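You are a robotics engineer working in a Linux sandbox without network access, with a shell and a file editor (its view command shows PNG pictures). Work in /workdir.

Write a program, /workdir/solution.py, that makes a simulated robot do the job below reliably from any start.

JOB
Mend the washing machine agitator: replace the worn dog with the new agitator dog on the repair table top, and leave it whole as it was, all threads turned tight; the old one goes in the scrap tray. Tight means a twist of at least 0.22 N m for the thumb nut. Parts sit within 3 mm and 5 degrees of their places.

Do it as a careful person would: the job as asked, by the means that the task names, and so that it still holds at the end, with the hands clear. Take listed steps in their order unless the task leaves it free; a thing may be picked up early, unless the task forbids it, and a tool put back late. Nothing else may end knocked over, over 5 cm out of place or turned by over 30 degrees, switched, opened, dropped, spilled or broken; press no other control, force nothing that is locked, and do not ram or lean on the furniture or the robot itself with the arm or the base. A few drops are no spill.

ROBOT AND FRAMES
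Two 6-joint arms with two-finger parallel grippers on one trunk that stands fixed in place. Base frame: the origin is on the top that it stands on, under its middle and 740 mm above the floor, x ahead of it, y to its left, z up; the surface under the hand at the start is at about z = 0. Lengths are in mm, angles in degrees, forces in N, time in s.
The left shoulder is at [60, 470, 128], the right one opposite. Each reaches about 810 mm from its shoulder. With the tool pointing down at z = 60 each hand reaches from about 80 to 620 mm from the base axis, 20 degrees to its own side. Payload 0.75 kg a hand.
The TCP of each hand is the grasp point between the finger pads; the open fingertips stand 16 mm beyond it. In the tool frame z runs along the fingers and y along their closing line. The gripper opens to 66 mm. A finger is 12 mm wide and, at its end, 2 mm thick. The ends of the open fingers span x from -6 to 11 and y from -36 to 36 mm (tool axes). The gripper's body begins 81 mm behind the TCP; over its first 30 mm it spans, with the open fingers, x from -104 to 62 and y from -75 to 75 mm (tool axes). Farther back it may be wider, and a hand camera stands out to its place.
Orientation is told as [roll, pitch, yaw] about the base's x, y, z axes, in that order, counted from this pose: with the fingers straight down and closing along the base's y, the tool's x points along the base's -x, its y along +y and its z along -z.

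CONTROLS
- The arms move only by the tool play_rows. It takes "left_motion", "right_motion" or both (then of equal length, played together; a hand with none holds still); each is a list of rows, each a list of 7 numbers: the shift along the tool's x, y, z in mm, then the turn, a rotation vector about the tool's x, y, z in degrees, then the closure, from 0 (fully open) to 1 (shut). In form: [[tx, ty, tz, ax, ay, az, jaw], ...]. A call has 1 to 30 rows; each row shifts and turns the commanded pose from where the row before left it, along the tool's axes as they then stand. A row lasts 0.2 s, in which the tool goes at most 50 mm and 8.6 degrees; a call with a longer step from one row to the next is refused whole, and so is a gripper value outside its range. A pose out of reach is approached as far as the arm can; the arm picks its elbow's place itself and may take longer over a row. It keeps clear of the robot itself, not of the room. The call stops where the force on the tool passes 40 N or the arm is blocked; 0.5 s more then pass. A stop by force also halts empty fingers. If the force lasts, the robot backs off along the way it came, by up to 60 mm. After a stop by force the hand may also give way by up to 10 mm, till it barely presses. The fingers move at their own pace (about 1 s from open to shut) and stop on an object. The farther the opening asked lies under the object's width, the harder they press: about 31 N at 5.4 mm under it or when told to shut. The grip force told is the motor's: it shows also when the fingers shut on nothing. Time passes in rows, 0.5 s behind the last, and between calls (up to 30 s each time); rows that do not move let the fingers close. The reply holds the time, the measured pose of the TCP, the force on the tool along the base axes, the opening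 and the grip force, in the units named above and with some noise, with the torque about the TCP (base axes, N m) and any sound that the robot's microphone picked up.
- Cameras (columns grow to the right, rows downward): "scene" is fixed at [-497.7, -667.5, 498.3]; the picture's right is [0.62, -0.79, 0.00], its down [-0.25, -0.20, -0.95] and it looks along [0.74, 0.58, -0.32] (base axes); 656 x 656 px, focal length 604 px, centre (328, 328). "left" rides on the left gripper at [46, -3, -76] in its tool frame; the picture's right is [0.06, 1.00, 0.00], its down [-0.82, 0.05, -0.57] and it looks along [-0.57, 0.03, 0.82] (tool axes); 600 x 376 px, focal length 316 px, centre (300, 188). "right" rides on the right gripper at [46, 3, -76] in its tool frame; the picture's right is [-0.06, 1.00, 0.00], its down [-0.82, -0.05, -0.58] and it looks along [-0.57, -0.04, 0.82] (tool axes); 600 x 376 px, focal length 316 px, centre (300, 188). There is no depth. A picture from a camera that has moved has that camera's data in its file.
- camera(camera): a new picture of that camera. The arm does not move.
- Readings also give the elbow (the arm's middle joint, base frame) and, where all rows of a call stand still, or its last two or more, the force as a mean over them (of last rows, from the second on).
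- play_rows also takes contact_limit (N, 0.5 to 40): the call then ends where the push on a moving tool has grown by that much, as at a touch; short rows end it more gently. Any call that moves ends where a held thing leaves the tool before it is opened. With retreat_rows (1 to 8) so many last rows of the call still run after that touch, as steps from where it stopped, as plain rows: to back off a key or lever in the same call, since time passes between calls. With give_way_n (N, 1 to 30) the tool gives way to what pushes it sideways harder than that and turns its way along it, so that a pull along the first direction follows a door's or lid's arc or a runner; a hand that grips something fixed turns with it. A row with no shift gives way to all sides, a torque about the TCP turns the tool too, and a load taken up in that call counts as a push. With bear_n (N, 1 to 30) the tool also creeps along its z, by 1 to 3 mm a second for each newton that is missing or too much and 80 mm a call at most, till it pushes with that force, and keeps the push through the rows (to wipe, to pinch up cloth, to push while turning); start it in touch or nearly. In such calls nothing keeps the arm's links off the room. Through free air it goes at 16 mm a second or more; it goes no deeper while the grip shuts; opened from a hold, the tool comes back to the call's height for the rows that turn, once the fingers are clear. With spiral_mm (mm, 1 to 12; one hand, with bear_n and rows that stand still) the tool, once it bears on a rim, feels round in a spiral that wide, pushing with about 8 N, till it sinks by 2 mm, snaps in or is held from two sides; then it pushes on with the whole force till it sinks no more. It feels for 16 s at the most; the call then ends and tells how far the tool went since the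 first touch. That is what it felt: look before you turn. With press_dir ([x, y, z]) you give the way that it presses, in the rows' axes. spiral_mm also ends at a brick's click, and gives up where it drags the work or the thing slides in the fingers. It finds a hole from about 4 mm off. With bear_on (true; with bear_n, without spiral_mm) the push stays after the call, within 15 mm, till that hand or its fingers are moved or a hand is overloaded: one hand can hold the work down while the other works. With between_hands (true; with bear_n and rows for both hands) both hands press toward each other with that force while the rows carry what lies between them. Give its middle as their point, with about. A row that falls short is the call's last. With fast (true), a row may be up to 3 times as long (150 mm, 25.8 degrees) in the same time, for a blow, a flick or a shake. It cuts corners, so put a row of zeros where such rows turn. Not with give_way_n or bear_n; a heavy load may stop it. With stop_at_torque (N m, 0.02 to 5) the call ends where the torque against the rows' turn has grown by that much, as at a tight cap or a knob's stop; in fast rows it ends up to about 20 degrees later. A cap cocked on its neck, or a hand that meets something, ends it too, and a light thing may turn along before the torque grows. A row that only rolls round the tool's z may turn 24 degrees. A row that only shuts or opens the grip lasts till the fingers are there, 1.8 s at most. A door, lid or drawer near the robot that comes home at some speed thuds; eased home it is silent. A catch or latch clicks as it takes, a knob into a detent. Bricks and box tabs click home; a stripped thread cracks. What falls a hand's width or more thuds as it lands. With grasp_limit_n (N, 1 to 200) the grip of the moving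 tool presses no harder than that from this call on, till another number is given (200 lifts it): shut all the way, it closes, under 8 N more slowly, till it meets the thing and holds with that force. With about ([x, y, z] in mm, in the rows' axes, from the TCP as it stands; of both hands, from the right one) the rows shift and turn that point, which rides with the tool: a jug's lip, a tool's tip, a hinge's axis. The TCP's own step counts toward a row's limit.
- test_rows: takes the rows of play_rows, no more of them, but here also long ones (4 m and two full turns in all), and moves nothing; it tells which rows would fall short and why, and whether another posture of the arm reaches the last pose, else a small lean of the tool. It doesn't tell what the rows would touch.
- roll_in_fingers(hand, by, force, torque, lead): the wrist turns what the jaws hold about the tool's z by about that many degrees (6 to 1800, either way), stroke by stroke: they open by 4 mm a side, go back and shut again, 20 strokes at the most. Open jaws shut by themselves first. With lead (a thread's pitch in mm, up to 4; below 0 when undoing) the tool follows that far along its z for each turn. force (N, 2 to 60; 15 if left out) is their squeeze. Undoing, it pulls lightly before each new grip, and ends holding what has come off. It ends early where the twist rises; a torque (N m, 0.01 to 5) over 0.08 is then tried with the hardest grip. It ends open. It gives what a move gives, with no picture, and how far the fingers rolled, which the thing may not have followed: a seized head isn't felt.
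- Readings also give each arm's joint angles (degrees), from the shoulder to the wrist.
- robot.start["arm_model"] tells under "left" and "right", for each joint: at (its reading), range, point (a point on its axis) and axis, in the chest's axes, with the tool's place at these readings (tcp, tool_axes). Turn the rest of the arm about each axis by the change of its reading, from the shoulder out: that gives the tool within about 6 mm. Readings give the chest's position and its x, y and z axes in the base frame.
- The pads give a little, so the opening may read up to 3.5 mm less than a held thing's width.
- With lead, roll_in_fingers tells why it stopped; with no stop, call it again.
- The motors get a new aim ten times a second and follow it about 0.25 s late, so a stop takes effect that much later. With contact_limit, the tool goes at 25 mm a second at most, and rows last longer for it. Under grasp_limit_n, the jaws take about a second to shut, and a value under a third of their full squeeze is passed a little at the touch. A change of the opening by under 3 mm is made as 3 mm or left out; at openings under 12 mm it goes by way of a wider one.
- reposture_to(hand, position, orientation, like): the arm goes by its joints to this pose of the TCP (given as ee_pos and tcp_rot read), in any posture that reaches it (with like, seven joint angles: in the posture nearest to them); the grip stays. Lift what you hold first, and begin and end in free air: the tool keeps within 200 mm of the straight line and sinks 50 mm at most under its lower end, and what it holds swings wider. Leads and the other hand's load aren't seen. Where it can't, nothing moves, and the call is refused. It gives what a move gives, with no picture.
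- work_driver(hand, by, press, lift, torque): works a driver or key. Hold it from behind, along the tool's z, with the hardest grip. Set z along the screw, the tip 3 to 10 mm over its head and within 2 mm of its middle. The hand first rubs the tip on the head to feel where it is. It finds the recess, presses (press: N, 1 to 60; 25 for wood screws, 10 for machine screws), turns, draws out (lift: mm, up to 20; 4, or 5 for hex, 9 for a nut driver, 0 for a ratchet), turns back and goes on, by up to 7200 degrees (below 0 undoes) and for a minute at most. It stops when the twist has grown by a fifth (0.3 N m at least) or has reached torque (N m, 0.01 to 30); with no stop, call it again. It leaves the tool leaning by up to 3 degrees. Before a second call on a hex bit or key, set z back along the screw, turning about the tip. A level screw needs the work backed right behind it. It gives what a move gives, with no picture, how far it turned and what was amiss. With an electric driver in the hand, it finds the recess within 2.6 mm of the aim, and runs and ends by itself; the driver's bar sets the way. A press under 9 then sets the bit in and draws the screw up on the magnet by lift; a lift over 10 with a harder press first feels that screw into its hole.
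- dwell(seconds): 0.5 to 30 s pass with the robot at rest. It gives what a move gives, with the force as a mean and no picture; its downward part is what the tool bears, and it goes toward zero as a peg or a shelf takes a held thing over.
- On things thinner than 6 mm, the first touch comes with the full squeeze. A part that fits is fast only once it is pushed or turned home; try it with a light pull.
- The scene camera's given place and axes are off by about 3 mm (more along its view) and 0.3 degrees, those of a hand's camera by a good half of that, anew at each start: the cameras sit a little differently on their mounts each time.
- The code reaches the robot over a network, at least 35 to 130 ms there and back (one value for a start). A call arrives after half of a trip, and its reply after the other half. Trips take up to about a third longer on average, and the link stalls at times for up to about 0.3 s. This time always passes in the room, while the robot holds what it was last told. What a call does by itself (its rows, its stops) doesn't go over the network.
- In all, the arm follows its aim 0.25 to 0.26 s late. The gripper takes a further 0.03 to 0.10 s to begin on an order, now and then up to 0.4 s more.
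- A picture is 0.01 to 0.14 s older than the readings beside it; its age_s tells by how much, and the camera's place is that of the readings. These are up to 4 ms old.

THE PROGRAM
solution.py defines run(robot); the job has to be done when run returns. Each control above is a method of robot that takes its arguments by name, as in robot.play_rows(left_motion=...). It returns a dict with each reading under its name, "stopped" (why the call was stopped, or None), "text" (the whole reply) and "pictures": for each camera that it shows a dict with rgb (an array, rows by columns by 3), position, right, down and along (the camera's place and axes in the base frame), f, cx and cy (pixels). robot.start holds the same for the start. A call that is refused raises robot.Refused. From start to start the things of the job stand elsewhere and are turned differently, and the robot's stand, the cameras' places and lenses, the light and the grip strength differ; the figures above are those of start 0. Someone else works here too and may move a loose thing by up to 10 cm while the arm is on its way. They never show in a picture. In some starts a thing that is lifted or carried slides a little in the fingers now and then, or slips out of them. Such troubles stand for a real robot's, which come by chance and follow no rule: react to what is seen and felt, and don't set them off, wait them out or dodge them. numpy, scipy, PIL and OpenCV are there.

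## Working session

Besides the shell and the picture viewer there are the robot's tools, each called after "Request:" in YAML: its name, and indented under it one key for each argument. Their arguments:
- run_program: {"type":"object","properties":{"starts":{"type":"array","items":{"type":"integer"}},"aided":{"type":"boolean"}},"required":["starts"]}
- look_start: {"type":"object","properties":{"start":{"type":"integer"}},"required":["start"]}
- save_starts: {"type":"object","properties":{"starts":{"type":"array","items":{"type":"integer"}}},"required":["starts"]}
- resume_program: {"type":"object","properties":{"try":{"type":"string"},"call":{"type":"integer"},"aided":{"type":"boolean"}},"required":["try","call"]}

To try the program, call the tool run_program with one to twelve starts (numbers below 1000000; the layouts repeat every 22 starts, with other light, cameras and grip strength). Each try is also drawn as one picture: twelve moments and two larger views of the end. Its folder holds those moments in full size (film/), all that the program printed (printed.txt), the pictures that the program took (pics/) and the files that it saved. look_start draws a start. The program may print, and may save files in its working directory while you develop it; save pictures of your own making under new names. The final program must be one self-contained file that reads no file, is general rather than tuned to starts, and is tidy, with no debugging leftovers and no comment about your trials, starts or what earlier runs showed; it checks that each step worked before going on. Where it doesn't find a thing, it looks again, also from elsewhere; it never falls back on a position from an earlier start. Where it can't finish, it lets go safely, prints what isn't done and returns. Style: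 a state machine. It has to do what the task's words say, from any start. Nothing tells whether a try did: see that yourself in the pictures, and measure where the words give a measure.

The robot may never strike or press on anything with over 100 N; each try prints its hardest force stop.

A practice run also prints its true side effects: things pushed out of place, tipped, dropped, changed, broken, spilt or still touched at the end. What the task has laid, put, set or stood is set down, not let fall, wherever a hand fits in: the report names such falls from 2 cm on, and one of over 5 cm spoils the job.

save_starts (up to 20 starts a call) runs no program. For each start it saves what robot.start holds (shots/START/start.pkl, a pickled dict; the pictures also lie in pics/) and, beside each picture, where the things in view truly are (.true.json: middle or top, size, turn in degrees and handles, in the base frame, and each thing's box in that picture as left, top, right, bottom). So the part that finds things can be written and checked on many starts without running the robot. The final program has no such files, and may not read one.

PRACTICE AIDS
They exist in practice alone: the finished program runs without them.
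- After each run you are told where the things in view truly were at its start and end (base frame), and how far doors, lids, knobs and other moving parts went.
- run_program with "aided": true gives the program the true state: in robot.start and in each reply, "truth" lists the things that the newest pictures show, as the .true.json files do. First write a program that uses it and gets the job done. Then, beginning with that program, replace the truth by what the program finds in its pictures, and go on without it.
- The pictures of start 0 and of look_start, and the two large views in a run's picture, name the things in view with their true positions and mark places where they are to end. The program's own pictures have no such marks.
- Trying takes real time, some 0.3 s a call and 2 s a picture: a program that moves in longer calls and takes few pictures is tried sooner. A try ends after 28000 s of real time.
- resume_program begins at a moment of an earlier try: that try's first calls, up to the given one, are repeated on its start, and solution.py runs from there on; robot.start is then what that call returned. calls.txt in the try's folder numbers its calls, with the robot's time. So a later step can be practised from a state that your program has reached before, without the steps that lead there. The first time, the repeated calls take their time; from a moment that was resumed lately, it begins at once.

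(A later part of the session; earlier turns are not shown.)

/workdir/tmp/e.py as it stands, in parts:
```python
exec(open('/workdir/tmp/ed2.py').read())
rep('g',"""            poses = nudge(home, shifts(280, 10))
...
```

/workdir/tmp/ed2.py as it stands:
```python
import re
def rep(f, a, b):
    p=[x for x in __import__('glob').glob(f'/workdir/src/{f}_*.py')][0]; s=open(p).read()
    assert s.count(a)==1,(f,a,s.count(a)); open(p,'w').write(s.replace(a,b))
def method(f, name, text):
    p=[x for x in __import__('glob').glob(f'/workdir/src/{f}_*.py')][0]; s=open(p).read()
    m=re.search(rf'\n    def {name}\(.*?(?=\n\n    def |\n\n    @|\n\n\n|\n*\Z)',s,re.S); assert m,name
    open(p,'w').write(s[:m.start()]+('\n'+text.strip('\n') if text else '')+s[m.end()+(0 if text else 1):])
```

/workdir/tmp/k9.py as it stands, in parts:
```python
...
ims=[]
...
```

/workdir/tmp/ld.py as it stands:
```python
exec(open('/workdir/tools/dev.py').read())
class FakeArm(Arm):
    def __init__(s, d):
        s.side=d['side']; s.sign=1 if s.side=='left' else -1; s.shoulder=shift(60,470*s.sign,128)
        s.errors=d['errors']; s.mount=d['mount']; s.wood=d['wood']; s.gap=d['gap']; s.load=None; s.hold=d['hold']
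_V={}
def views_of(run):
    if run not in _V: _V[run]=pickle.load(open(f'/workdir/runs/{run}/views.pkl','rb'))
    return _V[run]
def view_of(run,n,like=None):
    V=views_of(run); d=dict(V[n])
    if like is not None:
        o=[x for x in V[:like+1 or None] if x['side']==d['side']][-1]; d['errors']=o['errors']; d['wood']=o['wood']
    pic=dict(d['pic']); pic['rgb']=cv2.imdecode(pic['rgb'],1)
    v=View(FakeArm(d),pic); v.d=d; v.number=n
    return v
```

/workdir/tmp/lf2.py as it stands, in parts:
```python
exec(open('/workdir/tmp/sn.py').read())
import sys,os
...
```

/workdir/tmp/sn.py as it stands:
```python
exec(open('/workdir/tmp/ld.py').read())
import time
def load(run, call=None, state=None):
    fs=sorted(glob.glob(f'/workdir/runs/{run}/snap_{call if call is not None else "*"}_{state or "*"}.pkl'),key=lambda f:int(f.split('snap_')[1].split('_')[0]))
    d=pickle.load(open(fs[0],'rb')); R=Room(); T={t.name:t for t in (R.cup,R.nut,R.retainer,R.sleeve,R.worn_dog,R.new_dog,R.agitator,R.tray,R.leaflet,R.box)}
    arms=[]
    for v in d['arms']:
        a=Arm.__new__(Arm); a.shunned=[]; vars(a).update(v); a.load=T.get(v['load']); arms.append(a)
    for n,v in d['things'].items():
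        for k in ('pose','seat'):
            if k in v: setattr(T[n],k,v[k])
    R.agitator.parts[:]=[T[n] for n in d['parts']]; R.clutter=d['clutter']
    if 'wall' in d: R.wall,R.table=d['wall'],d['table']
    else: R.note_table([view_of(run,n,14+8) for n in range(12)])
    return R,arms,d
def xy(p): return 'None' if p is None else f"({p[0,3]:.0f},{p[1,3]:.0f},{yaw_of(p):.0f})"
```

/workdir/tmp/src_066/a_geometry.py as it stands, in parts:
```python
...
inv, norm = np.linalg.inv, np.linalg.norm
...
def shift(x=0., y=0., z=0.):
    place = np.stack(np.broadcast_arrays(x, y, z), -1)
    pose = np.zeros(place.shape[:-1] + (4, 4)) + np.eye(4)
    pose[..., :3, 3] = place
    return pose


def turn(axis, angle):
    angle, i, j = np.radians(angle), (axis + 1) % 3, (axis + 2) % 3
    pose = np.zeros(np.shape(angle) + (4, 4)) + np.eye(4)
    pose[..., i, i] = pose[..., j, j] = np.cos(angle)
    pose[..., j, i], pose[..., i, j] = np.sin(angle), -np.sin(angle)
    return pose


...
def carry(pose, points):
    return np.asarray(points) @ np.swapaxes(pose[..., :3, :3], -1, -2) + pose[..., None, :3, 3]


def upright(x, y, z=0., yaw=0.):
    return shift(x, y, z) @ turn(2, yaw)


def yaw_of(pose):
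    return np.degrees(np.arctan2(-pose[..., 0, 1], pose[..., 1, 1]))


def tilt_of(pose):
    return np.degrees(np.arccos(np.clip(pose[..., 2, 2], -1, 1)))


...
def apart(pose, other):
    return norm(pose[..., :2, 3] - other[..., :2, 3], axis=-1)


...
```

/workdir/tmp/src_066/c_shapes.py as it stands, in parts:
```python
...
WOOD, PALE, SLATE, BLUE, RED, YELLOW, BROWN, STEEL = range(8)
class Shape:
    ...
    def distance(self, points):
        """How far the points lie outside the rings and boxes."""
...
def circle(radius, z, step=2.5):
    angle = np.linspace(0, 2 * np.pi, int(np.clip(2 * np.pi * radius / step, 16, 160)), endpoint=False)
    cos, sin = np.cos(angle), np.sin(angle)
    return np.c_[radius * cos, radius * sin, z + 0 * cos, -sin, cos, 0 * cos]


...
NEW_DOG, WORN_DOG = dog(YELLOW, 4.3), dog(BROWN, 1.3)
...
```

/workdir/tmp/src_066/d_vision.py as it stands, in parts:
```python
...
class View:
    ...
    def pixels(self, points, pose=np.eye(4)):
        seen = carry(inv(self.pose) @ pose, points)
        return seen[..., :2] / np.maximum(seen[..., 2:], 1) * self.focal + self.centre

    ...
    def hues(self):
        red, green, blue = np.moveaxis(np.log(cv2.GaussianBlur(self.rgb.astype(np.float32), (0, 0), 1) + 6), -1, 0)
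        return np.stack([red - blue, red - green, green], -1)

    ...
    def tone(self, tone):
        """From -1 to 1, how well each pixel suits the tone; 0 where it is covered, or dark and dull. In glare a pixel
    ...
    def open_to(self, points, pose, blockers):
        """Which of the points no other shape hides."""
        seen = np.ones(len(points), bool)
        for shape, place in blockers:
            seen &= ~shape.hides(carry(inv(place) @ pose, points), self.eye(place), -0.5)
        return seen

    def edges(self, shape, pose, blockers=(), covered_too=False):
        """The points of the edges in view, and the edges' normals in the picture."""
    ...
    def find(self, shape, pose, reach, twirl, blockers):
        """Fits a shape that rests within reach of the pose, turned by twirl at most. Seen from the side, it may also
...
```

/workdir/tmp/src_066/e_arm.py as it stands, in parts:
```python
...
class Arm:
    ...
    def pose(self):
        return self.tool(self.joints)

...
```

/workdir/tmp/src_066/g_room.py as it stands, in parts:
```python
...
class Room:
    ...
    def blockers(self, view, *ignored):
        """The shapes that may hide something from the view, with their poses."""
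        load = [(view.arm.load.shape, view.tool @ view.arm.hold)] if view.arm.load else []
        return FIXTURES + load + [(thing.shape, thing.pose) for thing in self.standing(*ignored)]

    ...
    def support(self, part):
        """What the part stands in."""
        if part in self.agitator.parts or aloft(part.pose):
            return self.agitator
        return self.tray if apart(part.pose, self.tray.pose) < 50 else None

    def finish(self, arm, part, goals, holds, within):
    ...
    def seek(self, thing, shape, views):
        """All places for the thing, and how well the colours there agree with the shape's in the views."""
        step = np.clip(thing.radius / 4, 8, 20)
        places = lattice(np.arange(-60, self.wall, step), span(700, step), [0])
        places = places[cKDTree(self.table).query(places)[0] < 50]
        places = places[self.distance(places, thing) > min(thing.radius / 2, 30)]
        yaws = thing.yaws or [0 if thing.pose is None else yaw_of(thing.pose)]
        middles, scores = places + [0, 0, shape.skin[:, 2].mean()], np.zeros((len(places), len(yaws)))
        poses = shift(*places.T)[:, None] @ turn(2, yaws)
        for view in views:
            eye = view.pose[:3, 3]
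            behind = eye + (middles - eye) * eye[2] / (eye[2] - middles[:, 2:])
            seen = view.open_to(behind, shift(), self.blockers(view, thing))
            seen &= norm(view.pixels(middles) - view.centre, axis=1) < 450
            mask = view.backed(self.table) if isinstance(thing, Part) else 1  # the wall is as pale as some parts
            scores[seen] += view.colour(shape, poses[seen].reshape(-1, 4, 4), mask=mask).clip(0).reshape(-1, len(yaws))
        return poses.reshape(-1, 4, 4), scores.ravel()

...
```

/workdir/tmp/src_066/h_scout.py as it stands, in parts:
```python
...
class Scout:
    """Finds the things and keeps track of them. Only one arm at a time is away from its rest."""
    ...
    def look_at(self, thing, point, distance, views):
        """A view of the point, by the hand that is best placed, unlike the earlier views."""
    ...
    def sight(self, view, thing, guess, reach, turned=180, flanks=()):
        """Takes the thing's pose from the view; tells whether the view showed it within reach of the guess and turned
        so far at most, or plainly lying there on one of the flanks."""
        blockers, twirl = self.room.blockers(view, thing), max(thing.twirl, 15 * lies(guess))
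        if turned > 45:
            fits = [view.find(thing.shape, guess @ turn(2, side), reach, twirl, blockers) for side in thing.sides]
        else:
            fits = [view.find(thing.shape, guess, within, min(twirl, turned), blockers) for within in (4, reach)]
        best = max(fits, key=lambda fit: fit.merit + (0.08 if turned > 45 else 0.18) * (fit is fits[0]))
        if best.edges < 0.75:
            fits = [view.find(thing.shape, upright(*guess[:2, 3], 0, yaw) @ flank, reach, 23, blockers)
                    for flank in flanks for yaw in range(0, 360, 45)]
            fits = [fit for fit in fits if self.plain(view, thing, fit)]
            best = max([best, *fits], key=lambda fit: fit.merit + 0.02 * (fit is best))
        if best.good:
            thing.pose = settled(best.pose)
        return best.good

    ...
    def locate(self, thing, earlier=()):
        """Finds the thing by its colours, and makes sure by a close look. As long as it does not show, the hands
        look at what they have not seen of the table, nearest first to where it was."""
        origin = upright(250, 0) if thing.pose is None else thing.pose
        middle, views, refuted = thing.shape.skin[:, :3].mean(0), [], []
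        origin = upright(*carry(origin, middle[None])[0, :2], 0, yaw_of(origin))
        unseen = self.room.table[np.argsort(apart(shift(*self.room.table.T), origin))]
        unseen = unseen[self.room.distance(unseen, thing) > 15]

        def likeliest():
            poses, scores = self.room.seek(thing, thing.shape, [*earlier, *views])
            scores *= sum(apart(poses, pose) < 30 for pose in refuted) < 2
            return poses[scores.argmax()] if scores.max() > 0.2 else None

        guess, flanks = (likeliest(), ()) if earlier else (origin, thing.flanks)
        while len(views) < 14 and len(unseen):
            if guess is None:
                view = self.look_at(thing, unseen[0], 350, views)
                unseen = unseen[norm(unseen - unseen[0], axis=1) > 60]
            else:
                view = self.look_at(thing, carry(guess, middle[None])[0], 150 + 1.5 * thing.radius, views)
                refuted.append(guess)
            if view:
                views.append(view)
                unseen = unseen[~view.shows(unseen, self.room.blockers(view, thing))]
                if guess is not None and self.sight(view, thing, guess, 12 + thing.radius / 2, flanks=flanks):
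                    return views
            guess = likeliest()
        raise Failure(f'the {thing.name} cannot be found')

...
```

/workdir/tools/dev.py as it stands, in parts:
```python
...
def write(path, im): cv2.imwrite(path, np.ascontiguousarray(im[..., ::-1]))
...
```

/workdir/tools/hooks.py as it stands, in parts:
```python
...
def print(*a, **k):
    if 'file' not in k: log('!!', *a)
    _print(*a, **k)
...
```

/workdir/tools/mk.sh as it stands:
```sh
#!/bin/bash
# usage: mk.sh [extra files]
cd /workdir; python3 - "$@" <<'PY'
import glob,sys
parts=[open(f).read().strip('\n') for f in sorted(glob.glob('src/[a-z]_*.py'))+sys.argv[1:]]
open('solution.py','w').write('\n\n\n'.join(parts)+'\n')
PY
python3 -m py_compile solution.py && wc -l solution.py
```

Request:
run_program:
  starts: [506,519,523,508,510,512,514,516,520,525,526,527]
  aided: true

```text
start 506: the program ran to its end; ended at 1150 s after 785 calls; force stops 0; side effects: none; picture: runs/067_start506/film.png
truly, at the start (base frame, mm): agitator base middle [199.0, -99.0, 105.0], turned -104.0 degrees; thrust ring middle [199.0, -99.0, 57.0], turned -104.0 degrees; agitator dog middle [39.0, -170.0, 11.0], turned 13.0 degrees; auger sleeve middle [199.0, -99.0, 108.0], turned -104.0 degrees; retainer plate middle [199.0, -99.0, 166.0], turned -104.0 degrees; softener cup middle [199.0, -99.0, 198.0], turned -104.0 degrees; scrap top [191.0, 164.0, 4.0], turned -56.0 degrees; leaflet middle [507.0, -301.0, 133.0], turned -91.0 degrees; washer parts box middle [530.0, 420.0, 40.0], turned -78.0 degrees
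truly, at the end (base frame, mm): agitator base middle [199.0, -99.0, 105.0], turned -108.0 degrees; thrust ring middle [198.0, -99.0, 58.0], turned -108.0 degrees; auger sleeve middle [199.0, -100.0, 108.0], turned -109.0 degrees; retainer plate middle [200.0, -99.0, 166.0], turned -109.0 degrees; softener cup middle [199.0, -99.0, 198.0], turned -106.0 degrees; worn dog middle [191.0, 164.0, 15.0], turned 155.0 degrees; scrap top [191.0, 164.0, 4.0], turned -56.0 degrees; leaflet middle [507.0, -301.0, 133.0], turned -91.0 degrees; washer parts box middle [530.0, 420.0, 40.0], turned -78.0 degrees
The agitator is mended.

start 519: the program ran to its end; ended at 1037 s after 755 calls; force stops 0; side effects: none; picture: runs/067_start519/film.png
truly, at the start (base frame, mm): agitator base middle [131.0, -220.0, 105.0], turned -118.0 degrees; thrust ring middle [131.0, -220.0, 57.0], turned -118.0 degrees; agitator dog middle [240.0, -414.0, 11.0], turned -165.0 degrees; auger sleeve middle [131.0, -220.0, 108.0], turned -118.0 degrees; retainer plate middle [131.0, -220.0, 166.0], turned -118.0 degrees; softener cup middle [131.0, -220.0, 198.0], turned -118.0 degrees; scrap top [251.0, 28.0, 4.0], turned -64.0 degrees; leaflet middle [412.0, -406.0, 133.0], turned -85.0 degrees; washer parts box middle [530.0, 320.0, 40.0], turned -78.0 degrees
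truly, at the end (base frame, mm): agitator base middle [131.0, -221.0, 105.0], turned -120.0 degrees; thrust ring middle [131.0, -221.0, 57.0], turned -120.0 degrees; auger sleeve middle [131.0, -221.0, 108.0], turned -121.0 degrees; retainer plate middle [130.0, -221.0, 165.0], turned -122.0 degrees; softener cup middle [131.0, -221.0, 198.0], turned -119.0 degrees; worn dog middle [247.0, 37.0, 15.0], turned -64.0 degrees; scrap top [251.0, 28.0, 4.0], turned -64.0 degrees; leaflet middle [412.0, -406.0, 133.0], turned -85.0 degrees
The agitator is mended.

start 523: the program ran to its end; ended at 1065 s after 760 calls; force stops 0; side effects: none; picture: runs/067_start523/film.png
truly, at the start (base frame, mm): agitator base middle [83.0, 201.0, 105.0], turned -91.0 degrees; thrust ring middle [83.0, 201.0, 57.0], turned -91.0 degrees; agitator dog middle [178.0, -128.0, 11.0], turned 33.0 degrees; auger sleeve middle [83.0, 201.0, 108.0], turned -91.0 degrees; retainer plate middle [83.0, 201.0, 166.0], turned -91.0 degrees; softener cup middle [83.0, 201.0, 198.0], turned -91.0 degrees; scrap top [226.0, 537.0, 4.0], turned -78.0 degrees; scrap tray middle [226.0, 537.0, 11.0], turned -78.0 degrees; leaflet middle [416.0, -114.0, 133.0], turned -75.0 degrees
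truly, at the end (base frame, mm): agitator base middle [82.0, 202.0, 105.0], turned -92.0 degrees; thrust ring middle [82.0, 202.0, 57.0], turned -93.0 degrees; auger sleeve middle [81.0, 202.0, 108.0], turned -100.0 degrees; retainer plate middle [81.0, 202.0, 166.0], turned -94.0 degrees; softener cup middle [82.0, 202.0, 198.0], turned -95.0 degrees; worn dog middle [223.0, 532.0, 15.0], turned -138.0 degrees; scrap top [226.0, 537.0, 4.0], turned -78.0 degrees; scrap tray middle [226.0, 537.0, 11.0], turned -78.0 degrees
While trying to take off the cup: the cup has left the fingers.
The agitator is mended.

start 508: the program ran to its end; ended at 1046 s after 756 calls; force stops 0; side effects: none; picture: runs/067_start508/film.png
truly, at the start (base frame, mm): agitator base middle [86.0, -255.0, 105.0], turned -90.0 degrees; thrust ring middle [86.0, -255.0, 57.0], turned -90.0 degrees; agitator dog middle [237.0, -472.0, 11.0], turned 92.0 degrees; auger sleeve middle [86.0, -255.0, 108.0], turned -90.0 degrees; retainer plate middle [86.0, -255.0, 166.0], turned -90.0 degrees; softener cup middle [86.0, -255.0, 198.0], turned -90.0 degrees; scrap top [129.0, 3.0, 4.0], turned -93.0 degrees; leaflet middle [395.0, -541.0, 133.0], turned -80.0 degrees; washer parts box middle [480.0, 320.0, 40.0], turned -78.0 degrees
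truly, at the end (base frame, mm): agitator base middle [87.0, -256.0, 105.0], turned -91.0 degrees; thrust ring middle [88.0, -256.0, 57.0], turned -93.0 degrees; auger sleeve middle [87.0, -256.0, 108.0], turned -92.0 degrees; retainer plate middle [87.0, -256.0, 166.0], turned -91.0 degrees; softener cup middle [87.0, -256.0, 198.0], turned -89.0 degrees; worn dog middle [128.0, 1.0, 15.0], turned -151.0 degrees; scrap top [129.0, 3.0, 4.0], turned -93.0 degrees; leaflet middle [395.0, -541.0, 133.0], turned -80.0 degrees; washer parts box middle [480.0, 320.0, 40.0], turned -78.0 degrees
While trying to put on the sleeve: the sleeve is not where it was.
The agitator is mended.

start 510: the program ran to its end; ended at 1432 s after 885 calls; force stops 0; side effects: none; picture: runs/067_start510/film.png
truly, at the start (base frame, mm): agitator base middle [131.0, -230.0, 105.0], turned -128.0 degrees; thrust ring middle [131.0, -230.0, 57.0], turned -128.0 degrees; agitator dog middle [276.0, -449.0, 11.0], turned 84.0 degrees; auger sleeve middle [131.0, -230.0, 108.0], turned -128.0 degrees; retainer plate middle [131.0, -230.0, 166.0], turned -128.0 degrees; softener cup middle [131.0, -230.0, 198.0], turned -128.0 degrees; scrap top [146.0, 127.0, 4.0], turned -123.0 degrees; washer parts box middle [530.0, 320.0, 40.0], turned -78.0 degrees; leaflet middle [441.0, -528.0, 133.0], turned -92.0 degrees
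truly, at the end (base frame, mm): agitator base middle [129.0, -229.0, 105.0], turned -129.0 degrees; thrust ring middle [130.0, -230.0, 57.0], turned -130.0 degrees; auger sleeve middle [129.0, -229.0, 108.0], turned -137.0 degrees; retainer plate middle [129.0, -229.0, 166.0], turned -139.0 degrees; softener cup middle [129.0, -229.0, 198.0], turned -140.0 degrees; worn dog middle [148.0, 126.0, 15.0], turned 27.0 degrees; scrap top [146.0, 127.0, 4.0], turned -123.0 degrees; leaflet middle [441.0, -528.0, 133.0], turned -92.0 degrees; washer parts box middle [530.0, 320.0, 40.0], turned -78.0 degrees
While trying to put the worn dog in the scrap tray: the worn dog is not where it was.
While trying to put the worn dog in the scrap tray: the worn dog cannot be found.
While trying to put the worn dog in the scrap tray: the worn dog cannot be found.
While trying to press on the cup: the cup has left the fingers.
The agitator is mended.

start 512: the program ran to its end; ended at 1146 s after 795 calls; force stops 0; side effects: none; picture: runs/067_start512/film.png
truly, at the start (base frame, mm): agitator base middle [249.0, 17.0, 105.0], turned -87.0 degrees; thrust ring middle [249.0, 17.0, 57.0], turned -87.0 degrees; agitator dog middle [158.0, -273.0, 11.0], turned 50.0 degrees; auger sleeve middle [249.0, 17.0, 108.0], turned -87.0 degrees; retainer plate middle [249.0, 17.0, 166.0], turned -87.0 degrees; softener cup middle [249.0, 17.0, 198.0], turned -87.0 degrees; scrap top [371.0, 261.0, 4.0], turned -129.0 degrees; leaflet middle [409.0, -355.0, 133.0], turned -90.0 degrees; scrap tray middle [371.0, 261.0, 11.0], turned -129.0 degrees
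truly, at the end (base frame, mm): agitator base middle [251.0, 17.0, 105.0], turned -86.0 degrees; thrust ring middle [251.0, 17.0, 57.0], turned -86.0 degrees; auger sleeve middle [252.0, 17.0, 108.0], turned -81.0 degrees; retainer plate middle [251.0, 17.0, 166.0], turned -85.0 degrees; softener cup middle [251.0, 17.0, 198.0], turned -86.0 degrees; worn dog middle [371.0, 264.0, 15.0], turned 140.0 degrees; scrap top [371.0, 261.0, 4.0], turned -129.0 degrees; leaflet middle [409.0, -355.0, 133.0], turned -90.0 degrees; scrap tray middle [371.0, 261.0, 11.0], turned -129.0 degrees; washer parts box middle [530.0, 520.0, 40.0], turned -78.0 degrees
The agitator is mended.

start 514: the program ran to its end; ended at 1076 s after 731 calls; force stops 0; side effects: none; picture: runs/067_start514/film.png
truly, at the start (base frame, mm): agitator base middle [166.0, 186.0, 105.0], turned -106.0 degrees; thrust ring middle [166.0, 186.0, 57.0], turned -106.0 degrees; agitator dog middle [140.0, 11.0, 11.0], turned 71.0 degrees; auger sleeve middle [166.0, 186.0, 108.0], turned -106.0 degrees; retainer plate middle [166.0, 186.0, 166.0], turned -106.0 degrees; softener cup middle [166.0, 186.0, 198.0], turned -106.0 degrees; scrap top [364.0, 425.0, 4.0], turned -63.0 degrees; scrap tray middle [364.0, 425.0, 11.0], turned -63.0 degrees; washer parts box middle [530.0, 720.0, 40.0], turned -78.0 degrees
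truly, at the end (base frame, mm): agitator base middle [168.0, 187.0, 105.0], turned -110.0 degrees; thrust ring middle [168.0, 187.0, 58.0], turned -110.0 degrees; auger sleeve middle [169.0, 188.0, 108.0], turned -110.0 degrees; retainer plate middle [169.0, 187.0, 166.0], turned -110.0 degrees; softener cup middle [168.0, 187.0, 198.0], turned -104.0 degrees; worn dog middle [363.0, 425.0, 15.0], turned 177.0 degrees; scrap top [364.0, 425.0, 4.0], turned -63.0 degrees; scrap tray middle [364.0, 425.0, 11.0], turned -63.0 degrees
While trying to set in the new dog: the new dog is not where it was.
The agitator is mended.

start 516: the program ran to its end; ended at 1119 s after 764 calls; force stops 0; side effects: none; picture: runs/067_start516/film.png
truly, at the start (base frame, mm): agitator base middle [204.0, 224.0, 105.0], turned -54.0 degrees; thrust ring middle [204.0, 224.0, 57.0], turned -54.0 degrees; agitator dog middle [171.0, -53.0, 11.0], turned -124.0 degrees; auger sleeve middle [204.0, 224.0, 108.0], turned -54.0 degrees; retainer plate middle [204.0, 224.0, 166.0], turned -54.0 degrees; softener cup middle [204.0, 224.0, 198.0], turned -54.0 degrees; scrap top [279.0, 531.0, 4.0], turned -90.0 degrees; scrap tray middle [279.0, 531.0, 11.0], turned -90.0 degrees
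truly, at the end (base frame, mm): agitator base middle [203.0, 226.0, 105.0], turned -53.0 degrees; thrust ring middle [203.0, 225.0, 57.0], turned -54.0 degrees; auger sleeve middle [204.0, 226.0, 108.0], turned -53.0 degrees; retainer plate middle [203.0, 226.0, 166.0], turned -53.0 degrees; softener cup middle [203.0, 226.0, 198.0], turned -52.0 degrees; worn dog middle [279.0, 532.0, 15.0], turned 180.0 degrees; scrap top [279.0, 531.0, 4.0], turned -90.0 degrees; scrap tray middle [279.0, 531.0, 11.0], turned -90.0 degrees
The agitator is mended.

start 520: the program ran to its end; ended at 1112 s after 763 calls; force stops 0; side effects: none; picture: runs/067_start520/film.png
truly, at the start (base frame, mm): agitator base middle [91.0, 212.0, 105.0], turned -125.0 degrees; thrust ring middle [91.0, 212.0, 57.0], turned -125.0 degrees; agitator dog middle [161.0, -62.0, 11.0], turned -134.0 degrees; auger sleeve middle [91.0, 212.0, 108.0], turned -125.0 degrees; retainer plate middle [91.0, 212.0, 166.0], turned -125.0 degrees; softener cup middle [91.0, 212.0, 198.0], turned -125.0 degrees; scrap top [229.0, 458.0, 4.0], turned -96.0 degrees; scrap tray middle [229.0, 458.0, 11.0], turned -96.0 degrees; leaflet middle [362.0, -219.0, 133.0], turned -104.0 degrees; washer parts box middle [480.0, 670.0, 40.0], turned -78.0 degrees
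truly, at the end (base frame, mm): agitator base middle [92.0, 213.0, 105.0], turned -127.0 degrees; softener cup middle [92.0, 213.0, 198.0], turned -126.0 degrees; worn dog middle [226.0, 459.0, 15.0], turned 144.0 degrees; scrap top [229.0, 458.0, 4.0], turned -96.0 degrees; scrap tray middle [229.0, 458.0, 11.0], turned -96.0 degrees; leaflet middle [362.0, -219.0, 133.0], turned -104.0 degrees
The agitator is mended.

start 525: the program ran to its end; ended at 1073 s after 744 calls; force stops 0; side effects: none; picture: runs/067_start525/film.png
truly, at the start (base frame, mm): agitator base middle [194.0, -45.0, 105.0], turned -94.0 degrees; thrust ring middle [194.0, -45.0, 57.0], turned -94.0 degrees; agitator dog middle [209.0, -341.0, 11.0], turned 10.0 degrees; auger sleeve middle [194.0, -45.0, 108.0], turned -94.0 degrees; retainer plate middle [194.0, -45.0, 166.0], turned -94.0 degrees; softener cup middle [194.0, -45.0, 198.0], turned -94.0 degrees; scrap top [154.0, 279.0, 4.0], turned -119.0 degrees; leaflet middle [482.0, -334.0, 133.0], turned -102.0 degrees; washer parts box middle [530.0, 420.0, 40.0], turned -78.0 degrees; scrap tray middle [154.0, 279.0, 11.0], turned -119.0 degrees
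truly, at the end (base frame, mm): agitator base middle [195.0, -43.0, 105.0], turned -94.0 degrees; thrust ring middle [195.0, -43.0, 57.0], turned -95.0 degrees; auger sleeve middle [196.0, -43.0, 108.0], turned -99.0 degrees; retainer plate middle [195.0, -43.0, 165.0], turned -96.0 degrees; softener cup middle [195.0, -43.0, 198.0], turned -103.0 degrees; worn dog middle [155.0, 278.0, 15.0], turned -60.0 degrees; scrap top [154.0, 279.0, 4.0], turned -119.0 degrees; leaflet middle [482.0, -334.0, 133.0], turned -102.0 degrees; scrap tray middle [154.0, 279.0, 11.0], turned -119.0 degrees; washer parts box middle [530.0, 420.0, 40.0], turned -78.0 degrees
The agitator is mended.

start 526: the program ran to its end; ended at 1079 s after 715 calls; force stops 0; side effects: none; picture: runs/067_start526/film.png
truly, at the start (base frame, mm): agitator base middle [152.0, 211.0, 105.0], turned -109.0 degrees; thrust ring middle [152.0, 211.0, 57.0], turned -109.0 degrees; agitator dog middle [279.0, -5.0, 11.0], turned -3.0 degrees; auger sleeve middle [152.0, 211.0, 108.0], turned -109.0 degrees; retainer plate middle [152.0, 211.0, 166.0], turned -109.0 degrees; softener cup middle [152.0, 211.0, 198.0], turned -109.0 degrees; scrap top [264.0, 472.0, 4.0], turned -110.0 degrees; scrap tray middle [264.0, 472.0, 11.0], turned -110.0 degrees
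truly, at the end (base frame, mm): agitator base middle [152.0, 212.0, 105.0], turned -110.0 degrees; thrust ring middle [152.0, 211.0, 57.0], turned -110.0 degrees; auger sleeve middle [153.0, 212.0, 108.0], turned -109.0 degrees; retainer plate middle [152.0, 212.0, 166.0], turned -110.0 degrees; softener cup middle [152.0, 212.0, 198.0], turned -108.0 degrees; worn dog middle [261.0, 472.0, 15.0], turned -169.0 degrees; scrap top [264.0, 472.0, 4.0], turned -110.0 degrees; scrap tray middle [264.0, 472.0, 11.0], turned -110.0 degrees
The agitator is mended.

start 527: the program ran to its end; ended at 1044 s after 754 calls; force stops 0; side effects: none; picture: runs/067_start527/film.png
truly, at the start (base frame, mm): agitator base middle [36.0, -238.0, 105.0], turned -86.0 degrees; thrust ring middle [36.0, -238.0, 57.0], turned -86.0 degrees; agitator dog middle [224.0, -323.0, 11.0], turned -166.0 degrees; auger sleeve middle [36.0, -238.0, 108.0], turned -86.0 degrees; retainer plate middle [36.0, -238.0, 166.0], turned -86.0 degrees; softener cup middle [36.0, -238.0, 198.0], turned -86.0 degrees; scrap top [230.0, 105.0, 4.0], turned -101.0 degrees; leaflet middle [435.0, -354.0, 133.0], turned -88.0 degrees; washer parts box middle [480.0, 370.0, 40.0], turned -78.0 degrees
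truly, at the end (base frame, mm): agitator base middle [35.0, -239.0, 105.0], turned -87.0 degrees; thrust ring middle [35.0, -239.0, 57.0], turned -87.0 degrees; agitator dog middle [7.0, -240.0, 123.0], turned -178.0 degrees; auger sleeve middle [35.0, -239.0, 108.0], turned -81.0 degrees; retainer plate middle [35.0, -239.0, 166.0], turned -70.0 degrees; softener cup middle [35.0, -239.0, 198.0], turned -84.0 degrees; worn dog middle [229.0, 104.0, 15.0], turned -101.0 degrees; scrap top [230.0, 105.0, 4.0], turned -101.0 degrees; leaflet middle [435.0, -354.0, 133.0], turned -88.0 degrees; washer parts box middle [480.0, 370.0, 40.0], turned -78.0 degrees
While trying to take off the retainer: the retainer has left the fingers.
While trying to put on the retainer: the retainer has left the fingers.
The agitator is mended.
```

```bash
cd /workdir; n=$(grep -n "!!" runs/067_start510/out.txt | sed -n 1p | cut -d: -f1); sed -n "$((n-22)),$((n+100))p" runs/067_start510/out.txt | cut -c1-175 | grep -v "fly\|settle\|grip" | head -75
```

```text
[353 t568 r1199]  approach worn dog 
[357 t581 r1215]   sight  worn dog (266.4,0.4,-1.3|119.5,0.0) 14.0 180.0 -> True (266.6,4.1,-3.1|117.8,0.0) T(266,1,0|118,0) #65 e0.85 c0.68 all[0.85, 0.43]
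[363 t588 r1224]   lower (265.6,6.2,25.1|-62.2,15.0) 7.0  -> 1.5 at (265.8,6.4,26.6|-62.2,15.0) F 3.1
[364 t588 r1225]   sight  worn dog (266.6,4.1,-3.1|117.8,0.0) 14.0 4.0 -> True (267.3,3.4,-4.1|118.6,0.0) T(266,1,0|118,0) #66 e0.83 c0.69 all[0.83, 0.83]
[369 t595 r1232]  lift left
[371 t597 r1235]   pull 25.0 -> True F -1.7 (265.3,5.4,30.1|-61.0,14.8)
[374 t600 r1240]   behold worn dog change [ 0.03 -0.17 -0.21 -0.07 -1.05  0.15] hold [ 5.18 -0.17 27.59] (266.8,2.7,31.9|118.7,1.3) T(266,1,36|119,0) #67 e0.72 c0.49 all[0.72]
[376 t604 r1247]  sight  scrap tray (145.4,129.4,-0.2|57.5,0.0) 14.0 180.0 -> True (146.0,129.7,0.4|57.7,0.0) T(146,127,0|-123,0) #68 e0.81 c0.04 all[0.81]
[376 t604 r1247]  set_down left (146.0,129.7,4.4|27.7,0.0)
[378 t606 r1252]   behold worn dog change [ 1.5   0.05 -0.67 -0.03 -0.37 -0.69] hold [ 6.68 -0.12 26.92] (148.6,128.7,40.8|28.5,0.4) T(150,127,42|28,2) #69 e0.71 c-0.08 all[0.
[388 t615 r1265]   lower (145.8,129.5,17.1|-152.8,13.6) 3.0 -> 13.4 at (145.9,128.6,30.6|-153.1,13.6) F 9.9
[388 t615 r1265]   release left
[392 t619 r1271]   sight  worn dog (146.1,128.6,2.8|27.5,0.0) 14.0 180.0 -> False (146.1,128.6,2.8|27.5,0.0) T(148,126,4|27,0) #70 e0.48 c-0.23 all[0.48, 0.45]
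[392 t619 r1271] !! While trying to put the worn dog in the scrap tray: the worn dog is not where it was.
[392 t619 r1271] recover 
[396 t624 r1276]  locate worn dog
[398 t630 r1287]   sight  worn dog (145.5,128.3,0.0|27.5,0.0) 18.0 -> False (146.1,128.6,2.8|27.5,0.0) T(148,126,4|27,0) #71 e0.67 c0.26 all[0.41, 0.37, 0.43, 0.46, 0.57, 0.56
[433 t740 r1445] !! While trying to put the worn dog in the scrap tray: the worn dog cannot be found.
[433 t740 r1445] recover 
[435 t744 r1449]  locate agitator
[438 t750 r1458]   sight  agitator (190.7,-218.9,0.0|142.8,0.0) 67.0 -> True (185.0,-215.7,0.4|144.2,0.0) T(184,-215,0|-128,0) #85 e0.68 c0.62 all[0.68]
[438 t750 r1458]  locate worn dog
[441 t758 r1472]   sight  worn dog (145.5,128.3,0.0|27.5,0.0) 18.0 -> False (146.1,128.6,2.8|27.5,0.0) T(148,126,4|27,0) #86 e0.67 c0.05 all[0.6, 0.47, 0.44, 0.54, 0.61, 0.49,
[476 t875 r1619] !! While trying to put the worn dog in the scrap tray: the worn dog cannot be found.
[476 t875 r1619] recover 
[478 t878 r1622]  locate agitator
[480 t882 r1628]   sight  agitator (188.9,-218.5,0.0|144.2,0.0) 67.0 -> True (184.9,-215.6,0.3|144.0,0.0) T(184,-215,0|-128,0) #100 e0.69 c0.67 all[0.69]
[480 t882 r1628]  locate worn dog
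[483 t891 r1642]   sight  worn dog (145.5,128.3,0.0|27.5,0.0) 18.0 -> True (151.0,115.1,9.0|173.4,89.5) T(148,126,4|27,0) #101 e0.75 c0.05 all[0.5, 0.41, 0.48, 0.52, 0.52, 0.4
[483 t891 r1642] STATE DOG_OUT cpu 96 mem 463
[483 t891 r1642] scrap_dog 
[483 t891 r1642] STATE DOG_IN cpu 96 mem 463
[483 t891 r1642] put_on new dog
[487 t903 r1656]  sight  agitator (184.9,-215.6,0.3|144.0,0.0) 14.0 180.0 -> True (185.8,-215.4,-0.3|144.3,0.0) T(184,-215,0|-128,0) #102 e0.69 c0.67 all[0.69]
[487 t903 r1657]  sight  agitator (185.8,-215.4,-0.3|144.3,0.0) 6.0 -> True (185.9,-215.2,-0.7|144.3,0.0) T(184,-215,0|-128,0) #102 e0.68 c0.67 all[0.68, 0.68]
[489 t908 r1665]  sight  agitator (185.9,-215.2,-0.7|144.3,0.0) 14.0 180.0 -> True (185.8,-215.8,-0.9|144.1,0.0) T(184,-215,0|-128,0) #103 e0.72 c0.73 all[0.72]
[489 t908 r1665]  approach new dog 
[493 t916 r1674]   sight  new dog (283.1,-449.0,-0.5|83.4,0.0) 14.0 180.0 -> True (283.8,-449.9,-0.0|83.9,0.0) T(276,-449,0|84,0) #104 e0.80 c0.87 all[0.8, 0.45, 0.5, 0.38]
[500 t925 r1684]   lower (283.8,-449.9,27.0|-96.1,0.0) 7.0  -> 0.8 at (280.6,-450.0,27.8|-95.6,0.0) F 2.9
[501 t925 r1685]   sight  new dog (283.8,-449.9,-0.0|83.9,0.0) 14.0 4.0 -> True (283.9,-451.2,-1.2|84.2,0.0) T(276,-449,0|84,0) #105 e0.82 c0.93 all[0.82, 0.82]
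[507 t934 r1695]  lift right
[509 t935 r1699]   pull 25.0 -> True F -3.1 (284.0,-451.6,31.8|-95.9,0.8)
[512 t938 r1704]   behold new dog change [ 1.39 -1.28 -0.22 -0.24 -0.61 -0.41] hold [ 1.24 -1.28 26.95] (278.8,-449.2,33.7|84.6,0.6) T(273,-449,35|83,0) #106 e0.69 c0.46 all[0
[512 t938 r1704]  insert right new dog 2.7
[515 t944 r1714]   behold new dog change [ 1.17  0.23 -1.42 -0.01  1.1   0.5 ] hold [ 2.41 -1.05 25.53] (163.0,-197.6,222.0|143.8,1.3) T(162,-197,222|143,1) #107 e0.76 c0.50 a
[517 t947 r1720]   sight  agitator (185.8,-215.8,-0.9|144.1,0.0) 14.0 0.0 -> True (186.5,-216.1,-0.3|144.1,0.0) T(184,-215,0|-128,0) #108 e0.61 c0.30 all[0.61, 0.61]
[518 t947 r1722]   behold new dog change [ 0.07 -0.23 -0.1   0.17  0.26  0.2 ] hold [ 2.48 -1.28 25.43] (165.2,-198.5,120.8|143.6,0.5) T(163,-196,121|143,0) #109 e0.73 c0.53 a
[530 t961 r1745]   lower (166.9,-200.3,129.2|-35.7,0.8) 2.5 -> 8.0 at (167.6,-199.0,137.2|-35.6,0.7) F 12.3
[530 t961 r1745]  release right
```

```bash
cd /workdir && python3 - <<'EOF'
exec(open('/workdir/tmp/ld.py').read())
run='067_start510'; ims=[]
for n in (68,69,70,71,86,101):
    v=view_of(run,n); t=((v.tone(BROWN)+1)*127).astype(np.uint8)
    ims.append(np.vstack([v.rgb,np.dstack([t]*3)]))
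    p=v.pixels(np.array([[148,126,15.]]))[0].astype(int); print(n,v.arm.side,v.arm.wood,v.rgb[p[1],p[0]],(v.hues()-v.arm.wood)[p[1],p[0]].round(2))
write('/workdir/tmp/m.png',cv2.resize(np.vstack([np.hstack(ims[:3]),np.hstack(ims[3:])]),None,fx=.8,fy=.8))
EOF
```

```text
68 left [0.31 0.1  5.24] [255 255 255] [-0.31 -0.1   0.33]
69 left [0.31 0.1  5.24] [255 255 255] [-0.31 -0.1   0.33]
70 left [0.31 0.1  5.24] [123  98  79] [ 0.03  0.08 -0.41]
71 left [0.31 0.1  5.24] [136 104  79] [ 0.2   0.15 -0.52]
86 left [0.31 0.1  5.24] [139 108  81] [ 0.2   0.15 -0.5 ]
101 left [0.31 0.1  5.24] [143 111  84] [ 0.2   0.15 -0.48]
```

View /workdir/tmp/m.png

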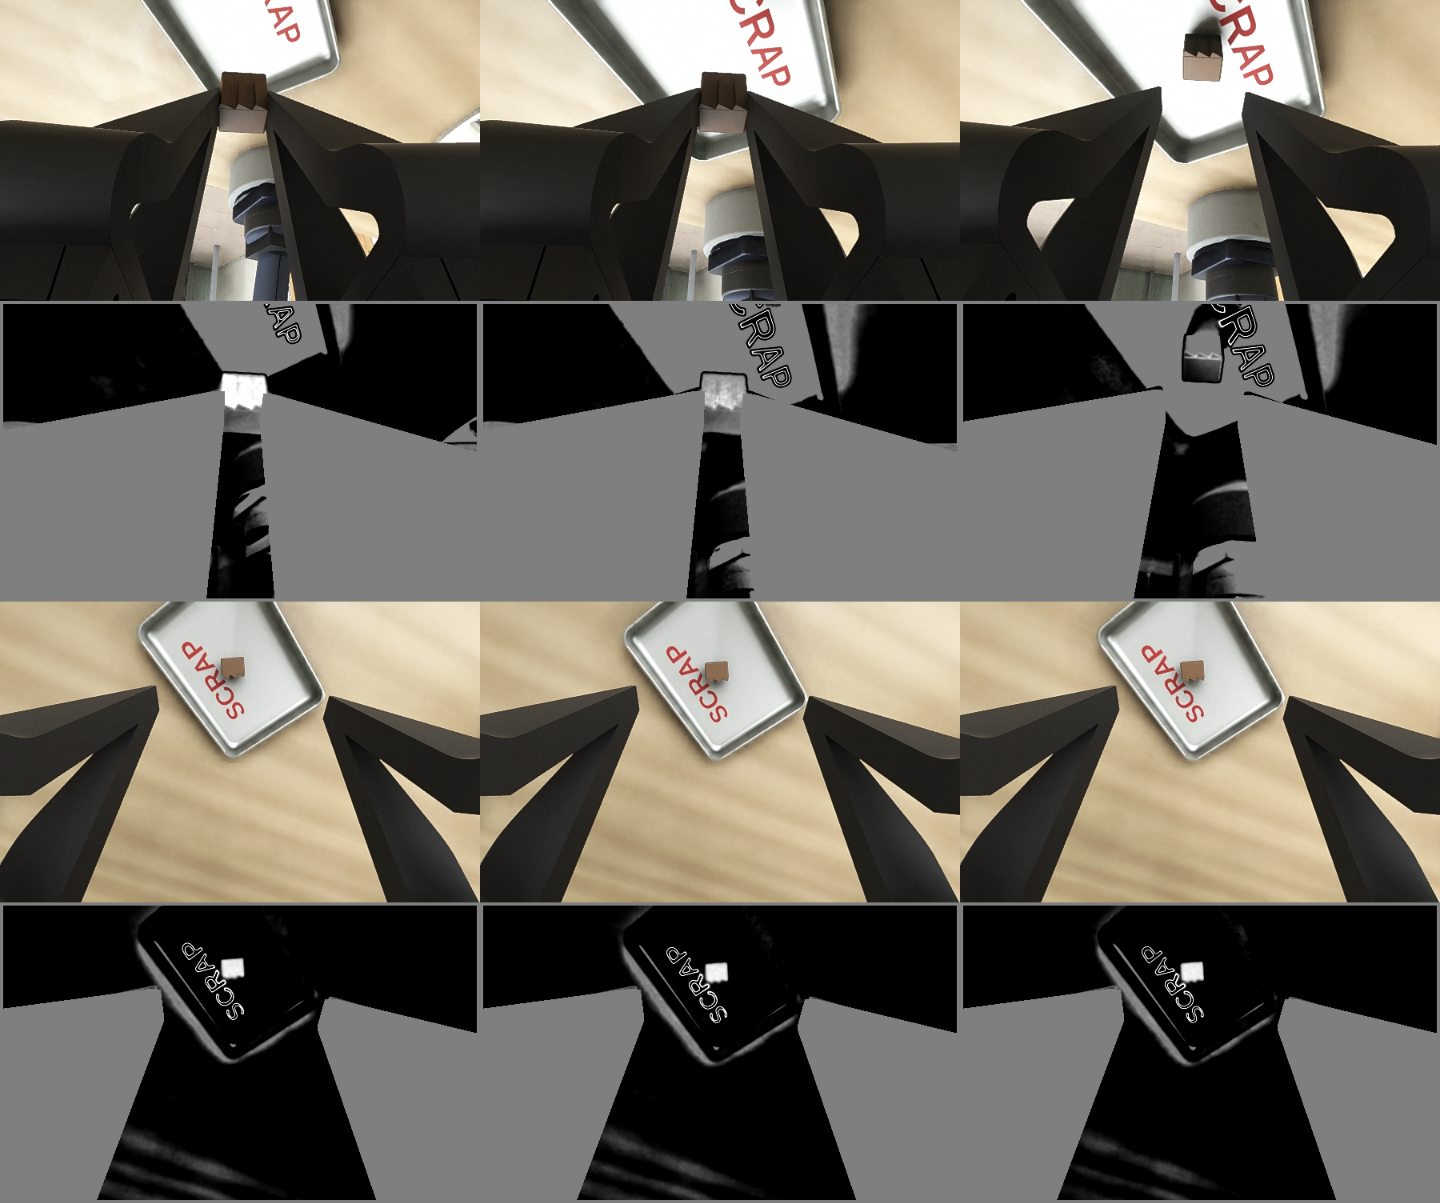

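```bash
cd /workdir && cat > tmp/t1.py <<'EOF'
exec(open('/workdir/tmp/sn.py').read())
run='067_start510'; ims=[]
R,arms,d=load(run,None,'DOG_IN')
for n in (70,71,86):
    v=view_of(run,n)
    for z in (0,4):
      for side in (0,):
        g=upright(145.5,128.3,z,27.5+side)
        f=v.find(WORN_DOG,g,18,45,R.blockers(v,R.worn_dog))
        print(n,z,side,round(f.edges,2),round(f.colour,2),f.pose[:3,3].round(1),yaw_of(f.pose).round())
        c=v.pixels(np.array([[148,126,15.]]))[0]
        im=cv2.resize(v.rgb,None,fx=5,fy=5,interpolation=cv2.INTER_CUBIC)
        for p in v.pixels(v.edges(WORN_DOG,f.pose,R.blockers(v,R.worn_dog))[0],f.pose): cv2.circle(im,tuple(((p+.5)*5).astype(int)),2,(255,0,255),-1)
        x,y=(c*5).astype(int); im=np.pad(im,((300,300),(300,300),(0,0))); ims.append(im[y+50:y+550,x+50:x+550])
write('/workdir/tmp/m.png',np.vstack([np.hstack(ims[0::2]),np.hstack(ims[1::2])]))
EOF
python3 tmp/t1.py
```

```text
70 0 0 0.52 -0.44 [162.2 116.2   0.3] 41.0
70 4 0 0.49 -0.49 [165.5 118.4   4.3] 36.0
71 0 0 0.43 -0.06 [158.  118.4  -0.5] 71.0
71 4 0 0.93 -0.26 [145.5 126.8   4.1] 29.0
86 0 0 0.6 -0.1 [154.4 116.1   0.3] 52.0
86 4 0 0.58 -0.09 [154.2 116.1   4.1] 52.0
```

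View /workdir/tmp/m.png

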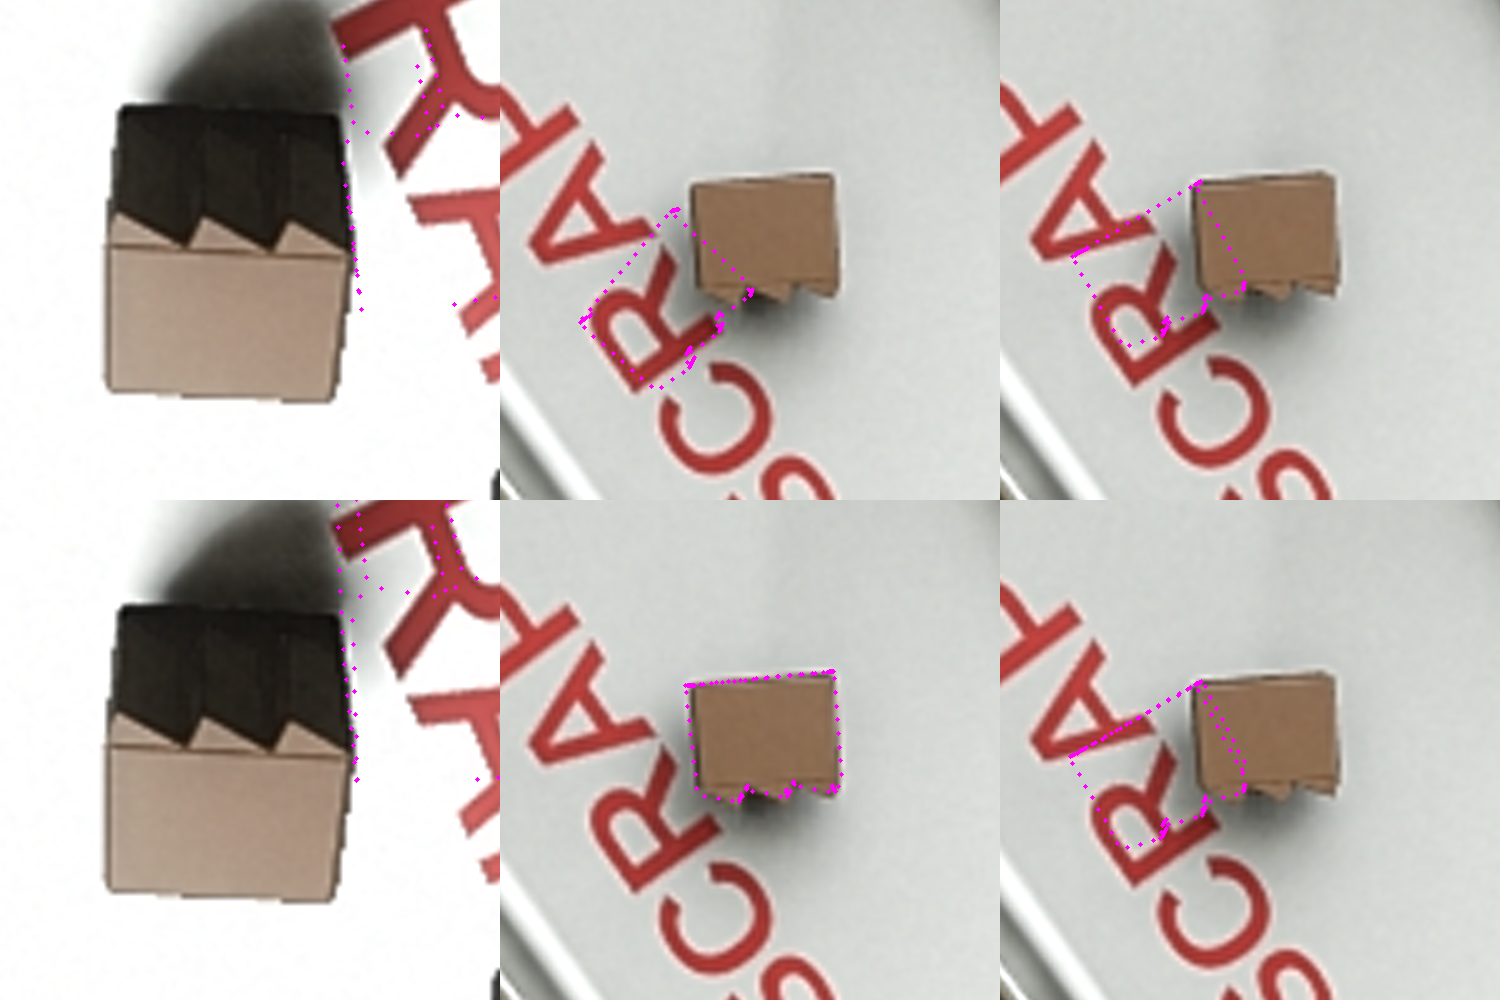

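```bash
cd /workdir && python3 - <<'EOF'
exec(open('/workdir/tmp/ed2.py').read())
rep('g',"""        return self.tray if apart(part.pose, self.tray.pose) < 50 else None
""","""        return self.tray if self.in_tray(part.pose) else None

    def in_tray(self, pose):
        return self.tray.pose is not None and (abs((inv(self.tray.pose) @ pose)[:2, 3]) < (62, 47)).all()
""")
rep('g',"""        step = np.clip(thing.radius / 4, 8, 20)
""","""        step, ignored = np.clip(thing.radius / 4, 8, 20), [thing] + [self.tray] * isinstance(thing, Dog)
""")
rep('g',"places = places[self.distance(places, thing) > min(","places = places[self.distance(places, *ignored) > min(")
rep('g',"seen = view.open_to(behind, shift(), self.blockers(view, thing))","seen = view.open_to(behind, shift(), self.blockers(view, *ignored))")
rep('h',"""            fits = [view.find(thing.shape, guess @ turn(2, side), reach, twirl, blockers) for side in thing.sides]
        else:""","""            fits = [view.find(thing.shape, guess @ turn(2, side), reach, twirl, blockers) for side in thing.sides]
            if isinstance(thing, Dog):  # a wide search may be drawn to the tray's lettering
                fits.append(view.find(thing.shape, guess, 4, 4, blockers))
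        else:""")
rep('h',"upright(*guess[:2, 3], 0, yaw) @ flank","upright(*guess[:3, 3], yaw) @ flank")
rep('h',"""            else:
                view = self.look_at(thing, carry(guess""","""            else:
                guess = shift(z=4 * (isinstance(thing, Part) and self.room.in_tray(guess))) @ guess
                view = self.look_at(thing, carry(guess""")
EOF
tools/mk.sh; awk 'length>120' src/*.py; cat > tmp/t1.py <<'EOF'
exec(open('/workdir/tmp/sn.py').read())
run='067_start510'
R,arms,d=load(run,None,'DOG_IN'); S=Scout.__new__(Scout); S.room=R
for n,g,fl in ((70,upright(146.1,128.6,2.8,27.5),()),(71,upright(145.5,128.3,4,27.5),R.worn_dog.flanks),(86,upright(145.5,128.3,4,27.5),R.worn_dog.flanks),(101,upright(145.5,128.3,4,27.5),R.worn_dog.flanks)):
    v=view_of(run,n); print(n,S.sight(v,R.worn_dog,g,14,flanks=fl),R.worn_dog.pose[:3,3].round(1),yaw_of(R.worn_dog.pose).round(),tilt_of(R.worn_dog.pose).round())
    f=v.find(WORN_DOG,g,4,4,R.blockers(v,R.worn_dog)); print('  narrow',f.edges,f.colour)
p,s=R.seek(R.worn_dog,WORN_DOG,[view_of(run,n) for n in (71,72,73)]); print([(xy(p[i]),s[i].round(2)) for i in np.argsort(-s)[:5]])
EOF
python3 tmp/t1.py
```

```text
1923 solution.py
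70 False [151.  115.1   9. ] 173.0 89.0
  narrow 0.68 -0.5956734418869019
71 True [145.5 126.8   4.1] 28.0 0.0
  narrow 0.9270833333333334 -0.26508909463882446
86 True [145.5 126.8   3.6] 30.0 0.0
  narrow 0.8048780487804879 -0.05763351917266846
101 True [145.8 126.9   3.7] 29.0 0.0
  narrow 0.7926829268292683 -0.1279532015323639
[('(148,128,29)', np.float64(0.76)), ('(148,120,29)', np.float64(0.66)), ('(148,112,29)', np.float64(0.34)), ('(156,120,29)', np.float64(0.2)), ('(156,112,29)', np.float64(0.1))]
```

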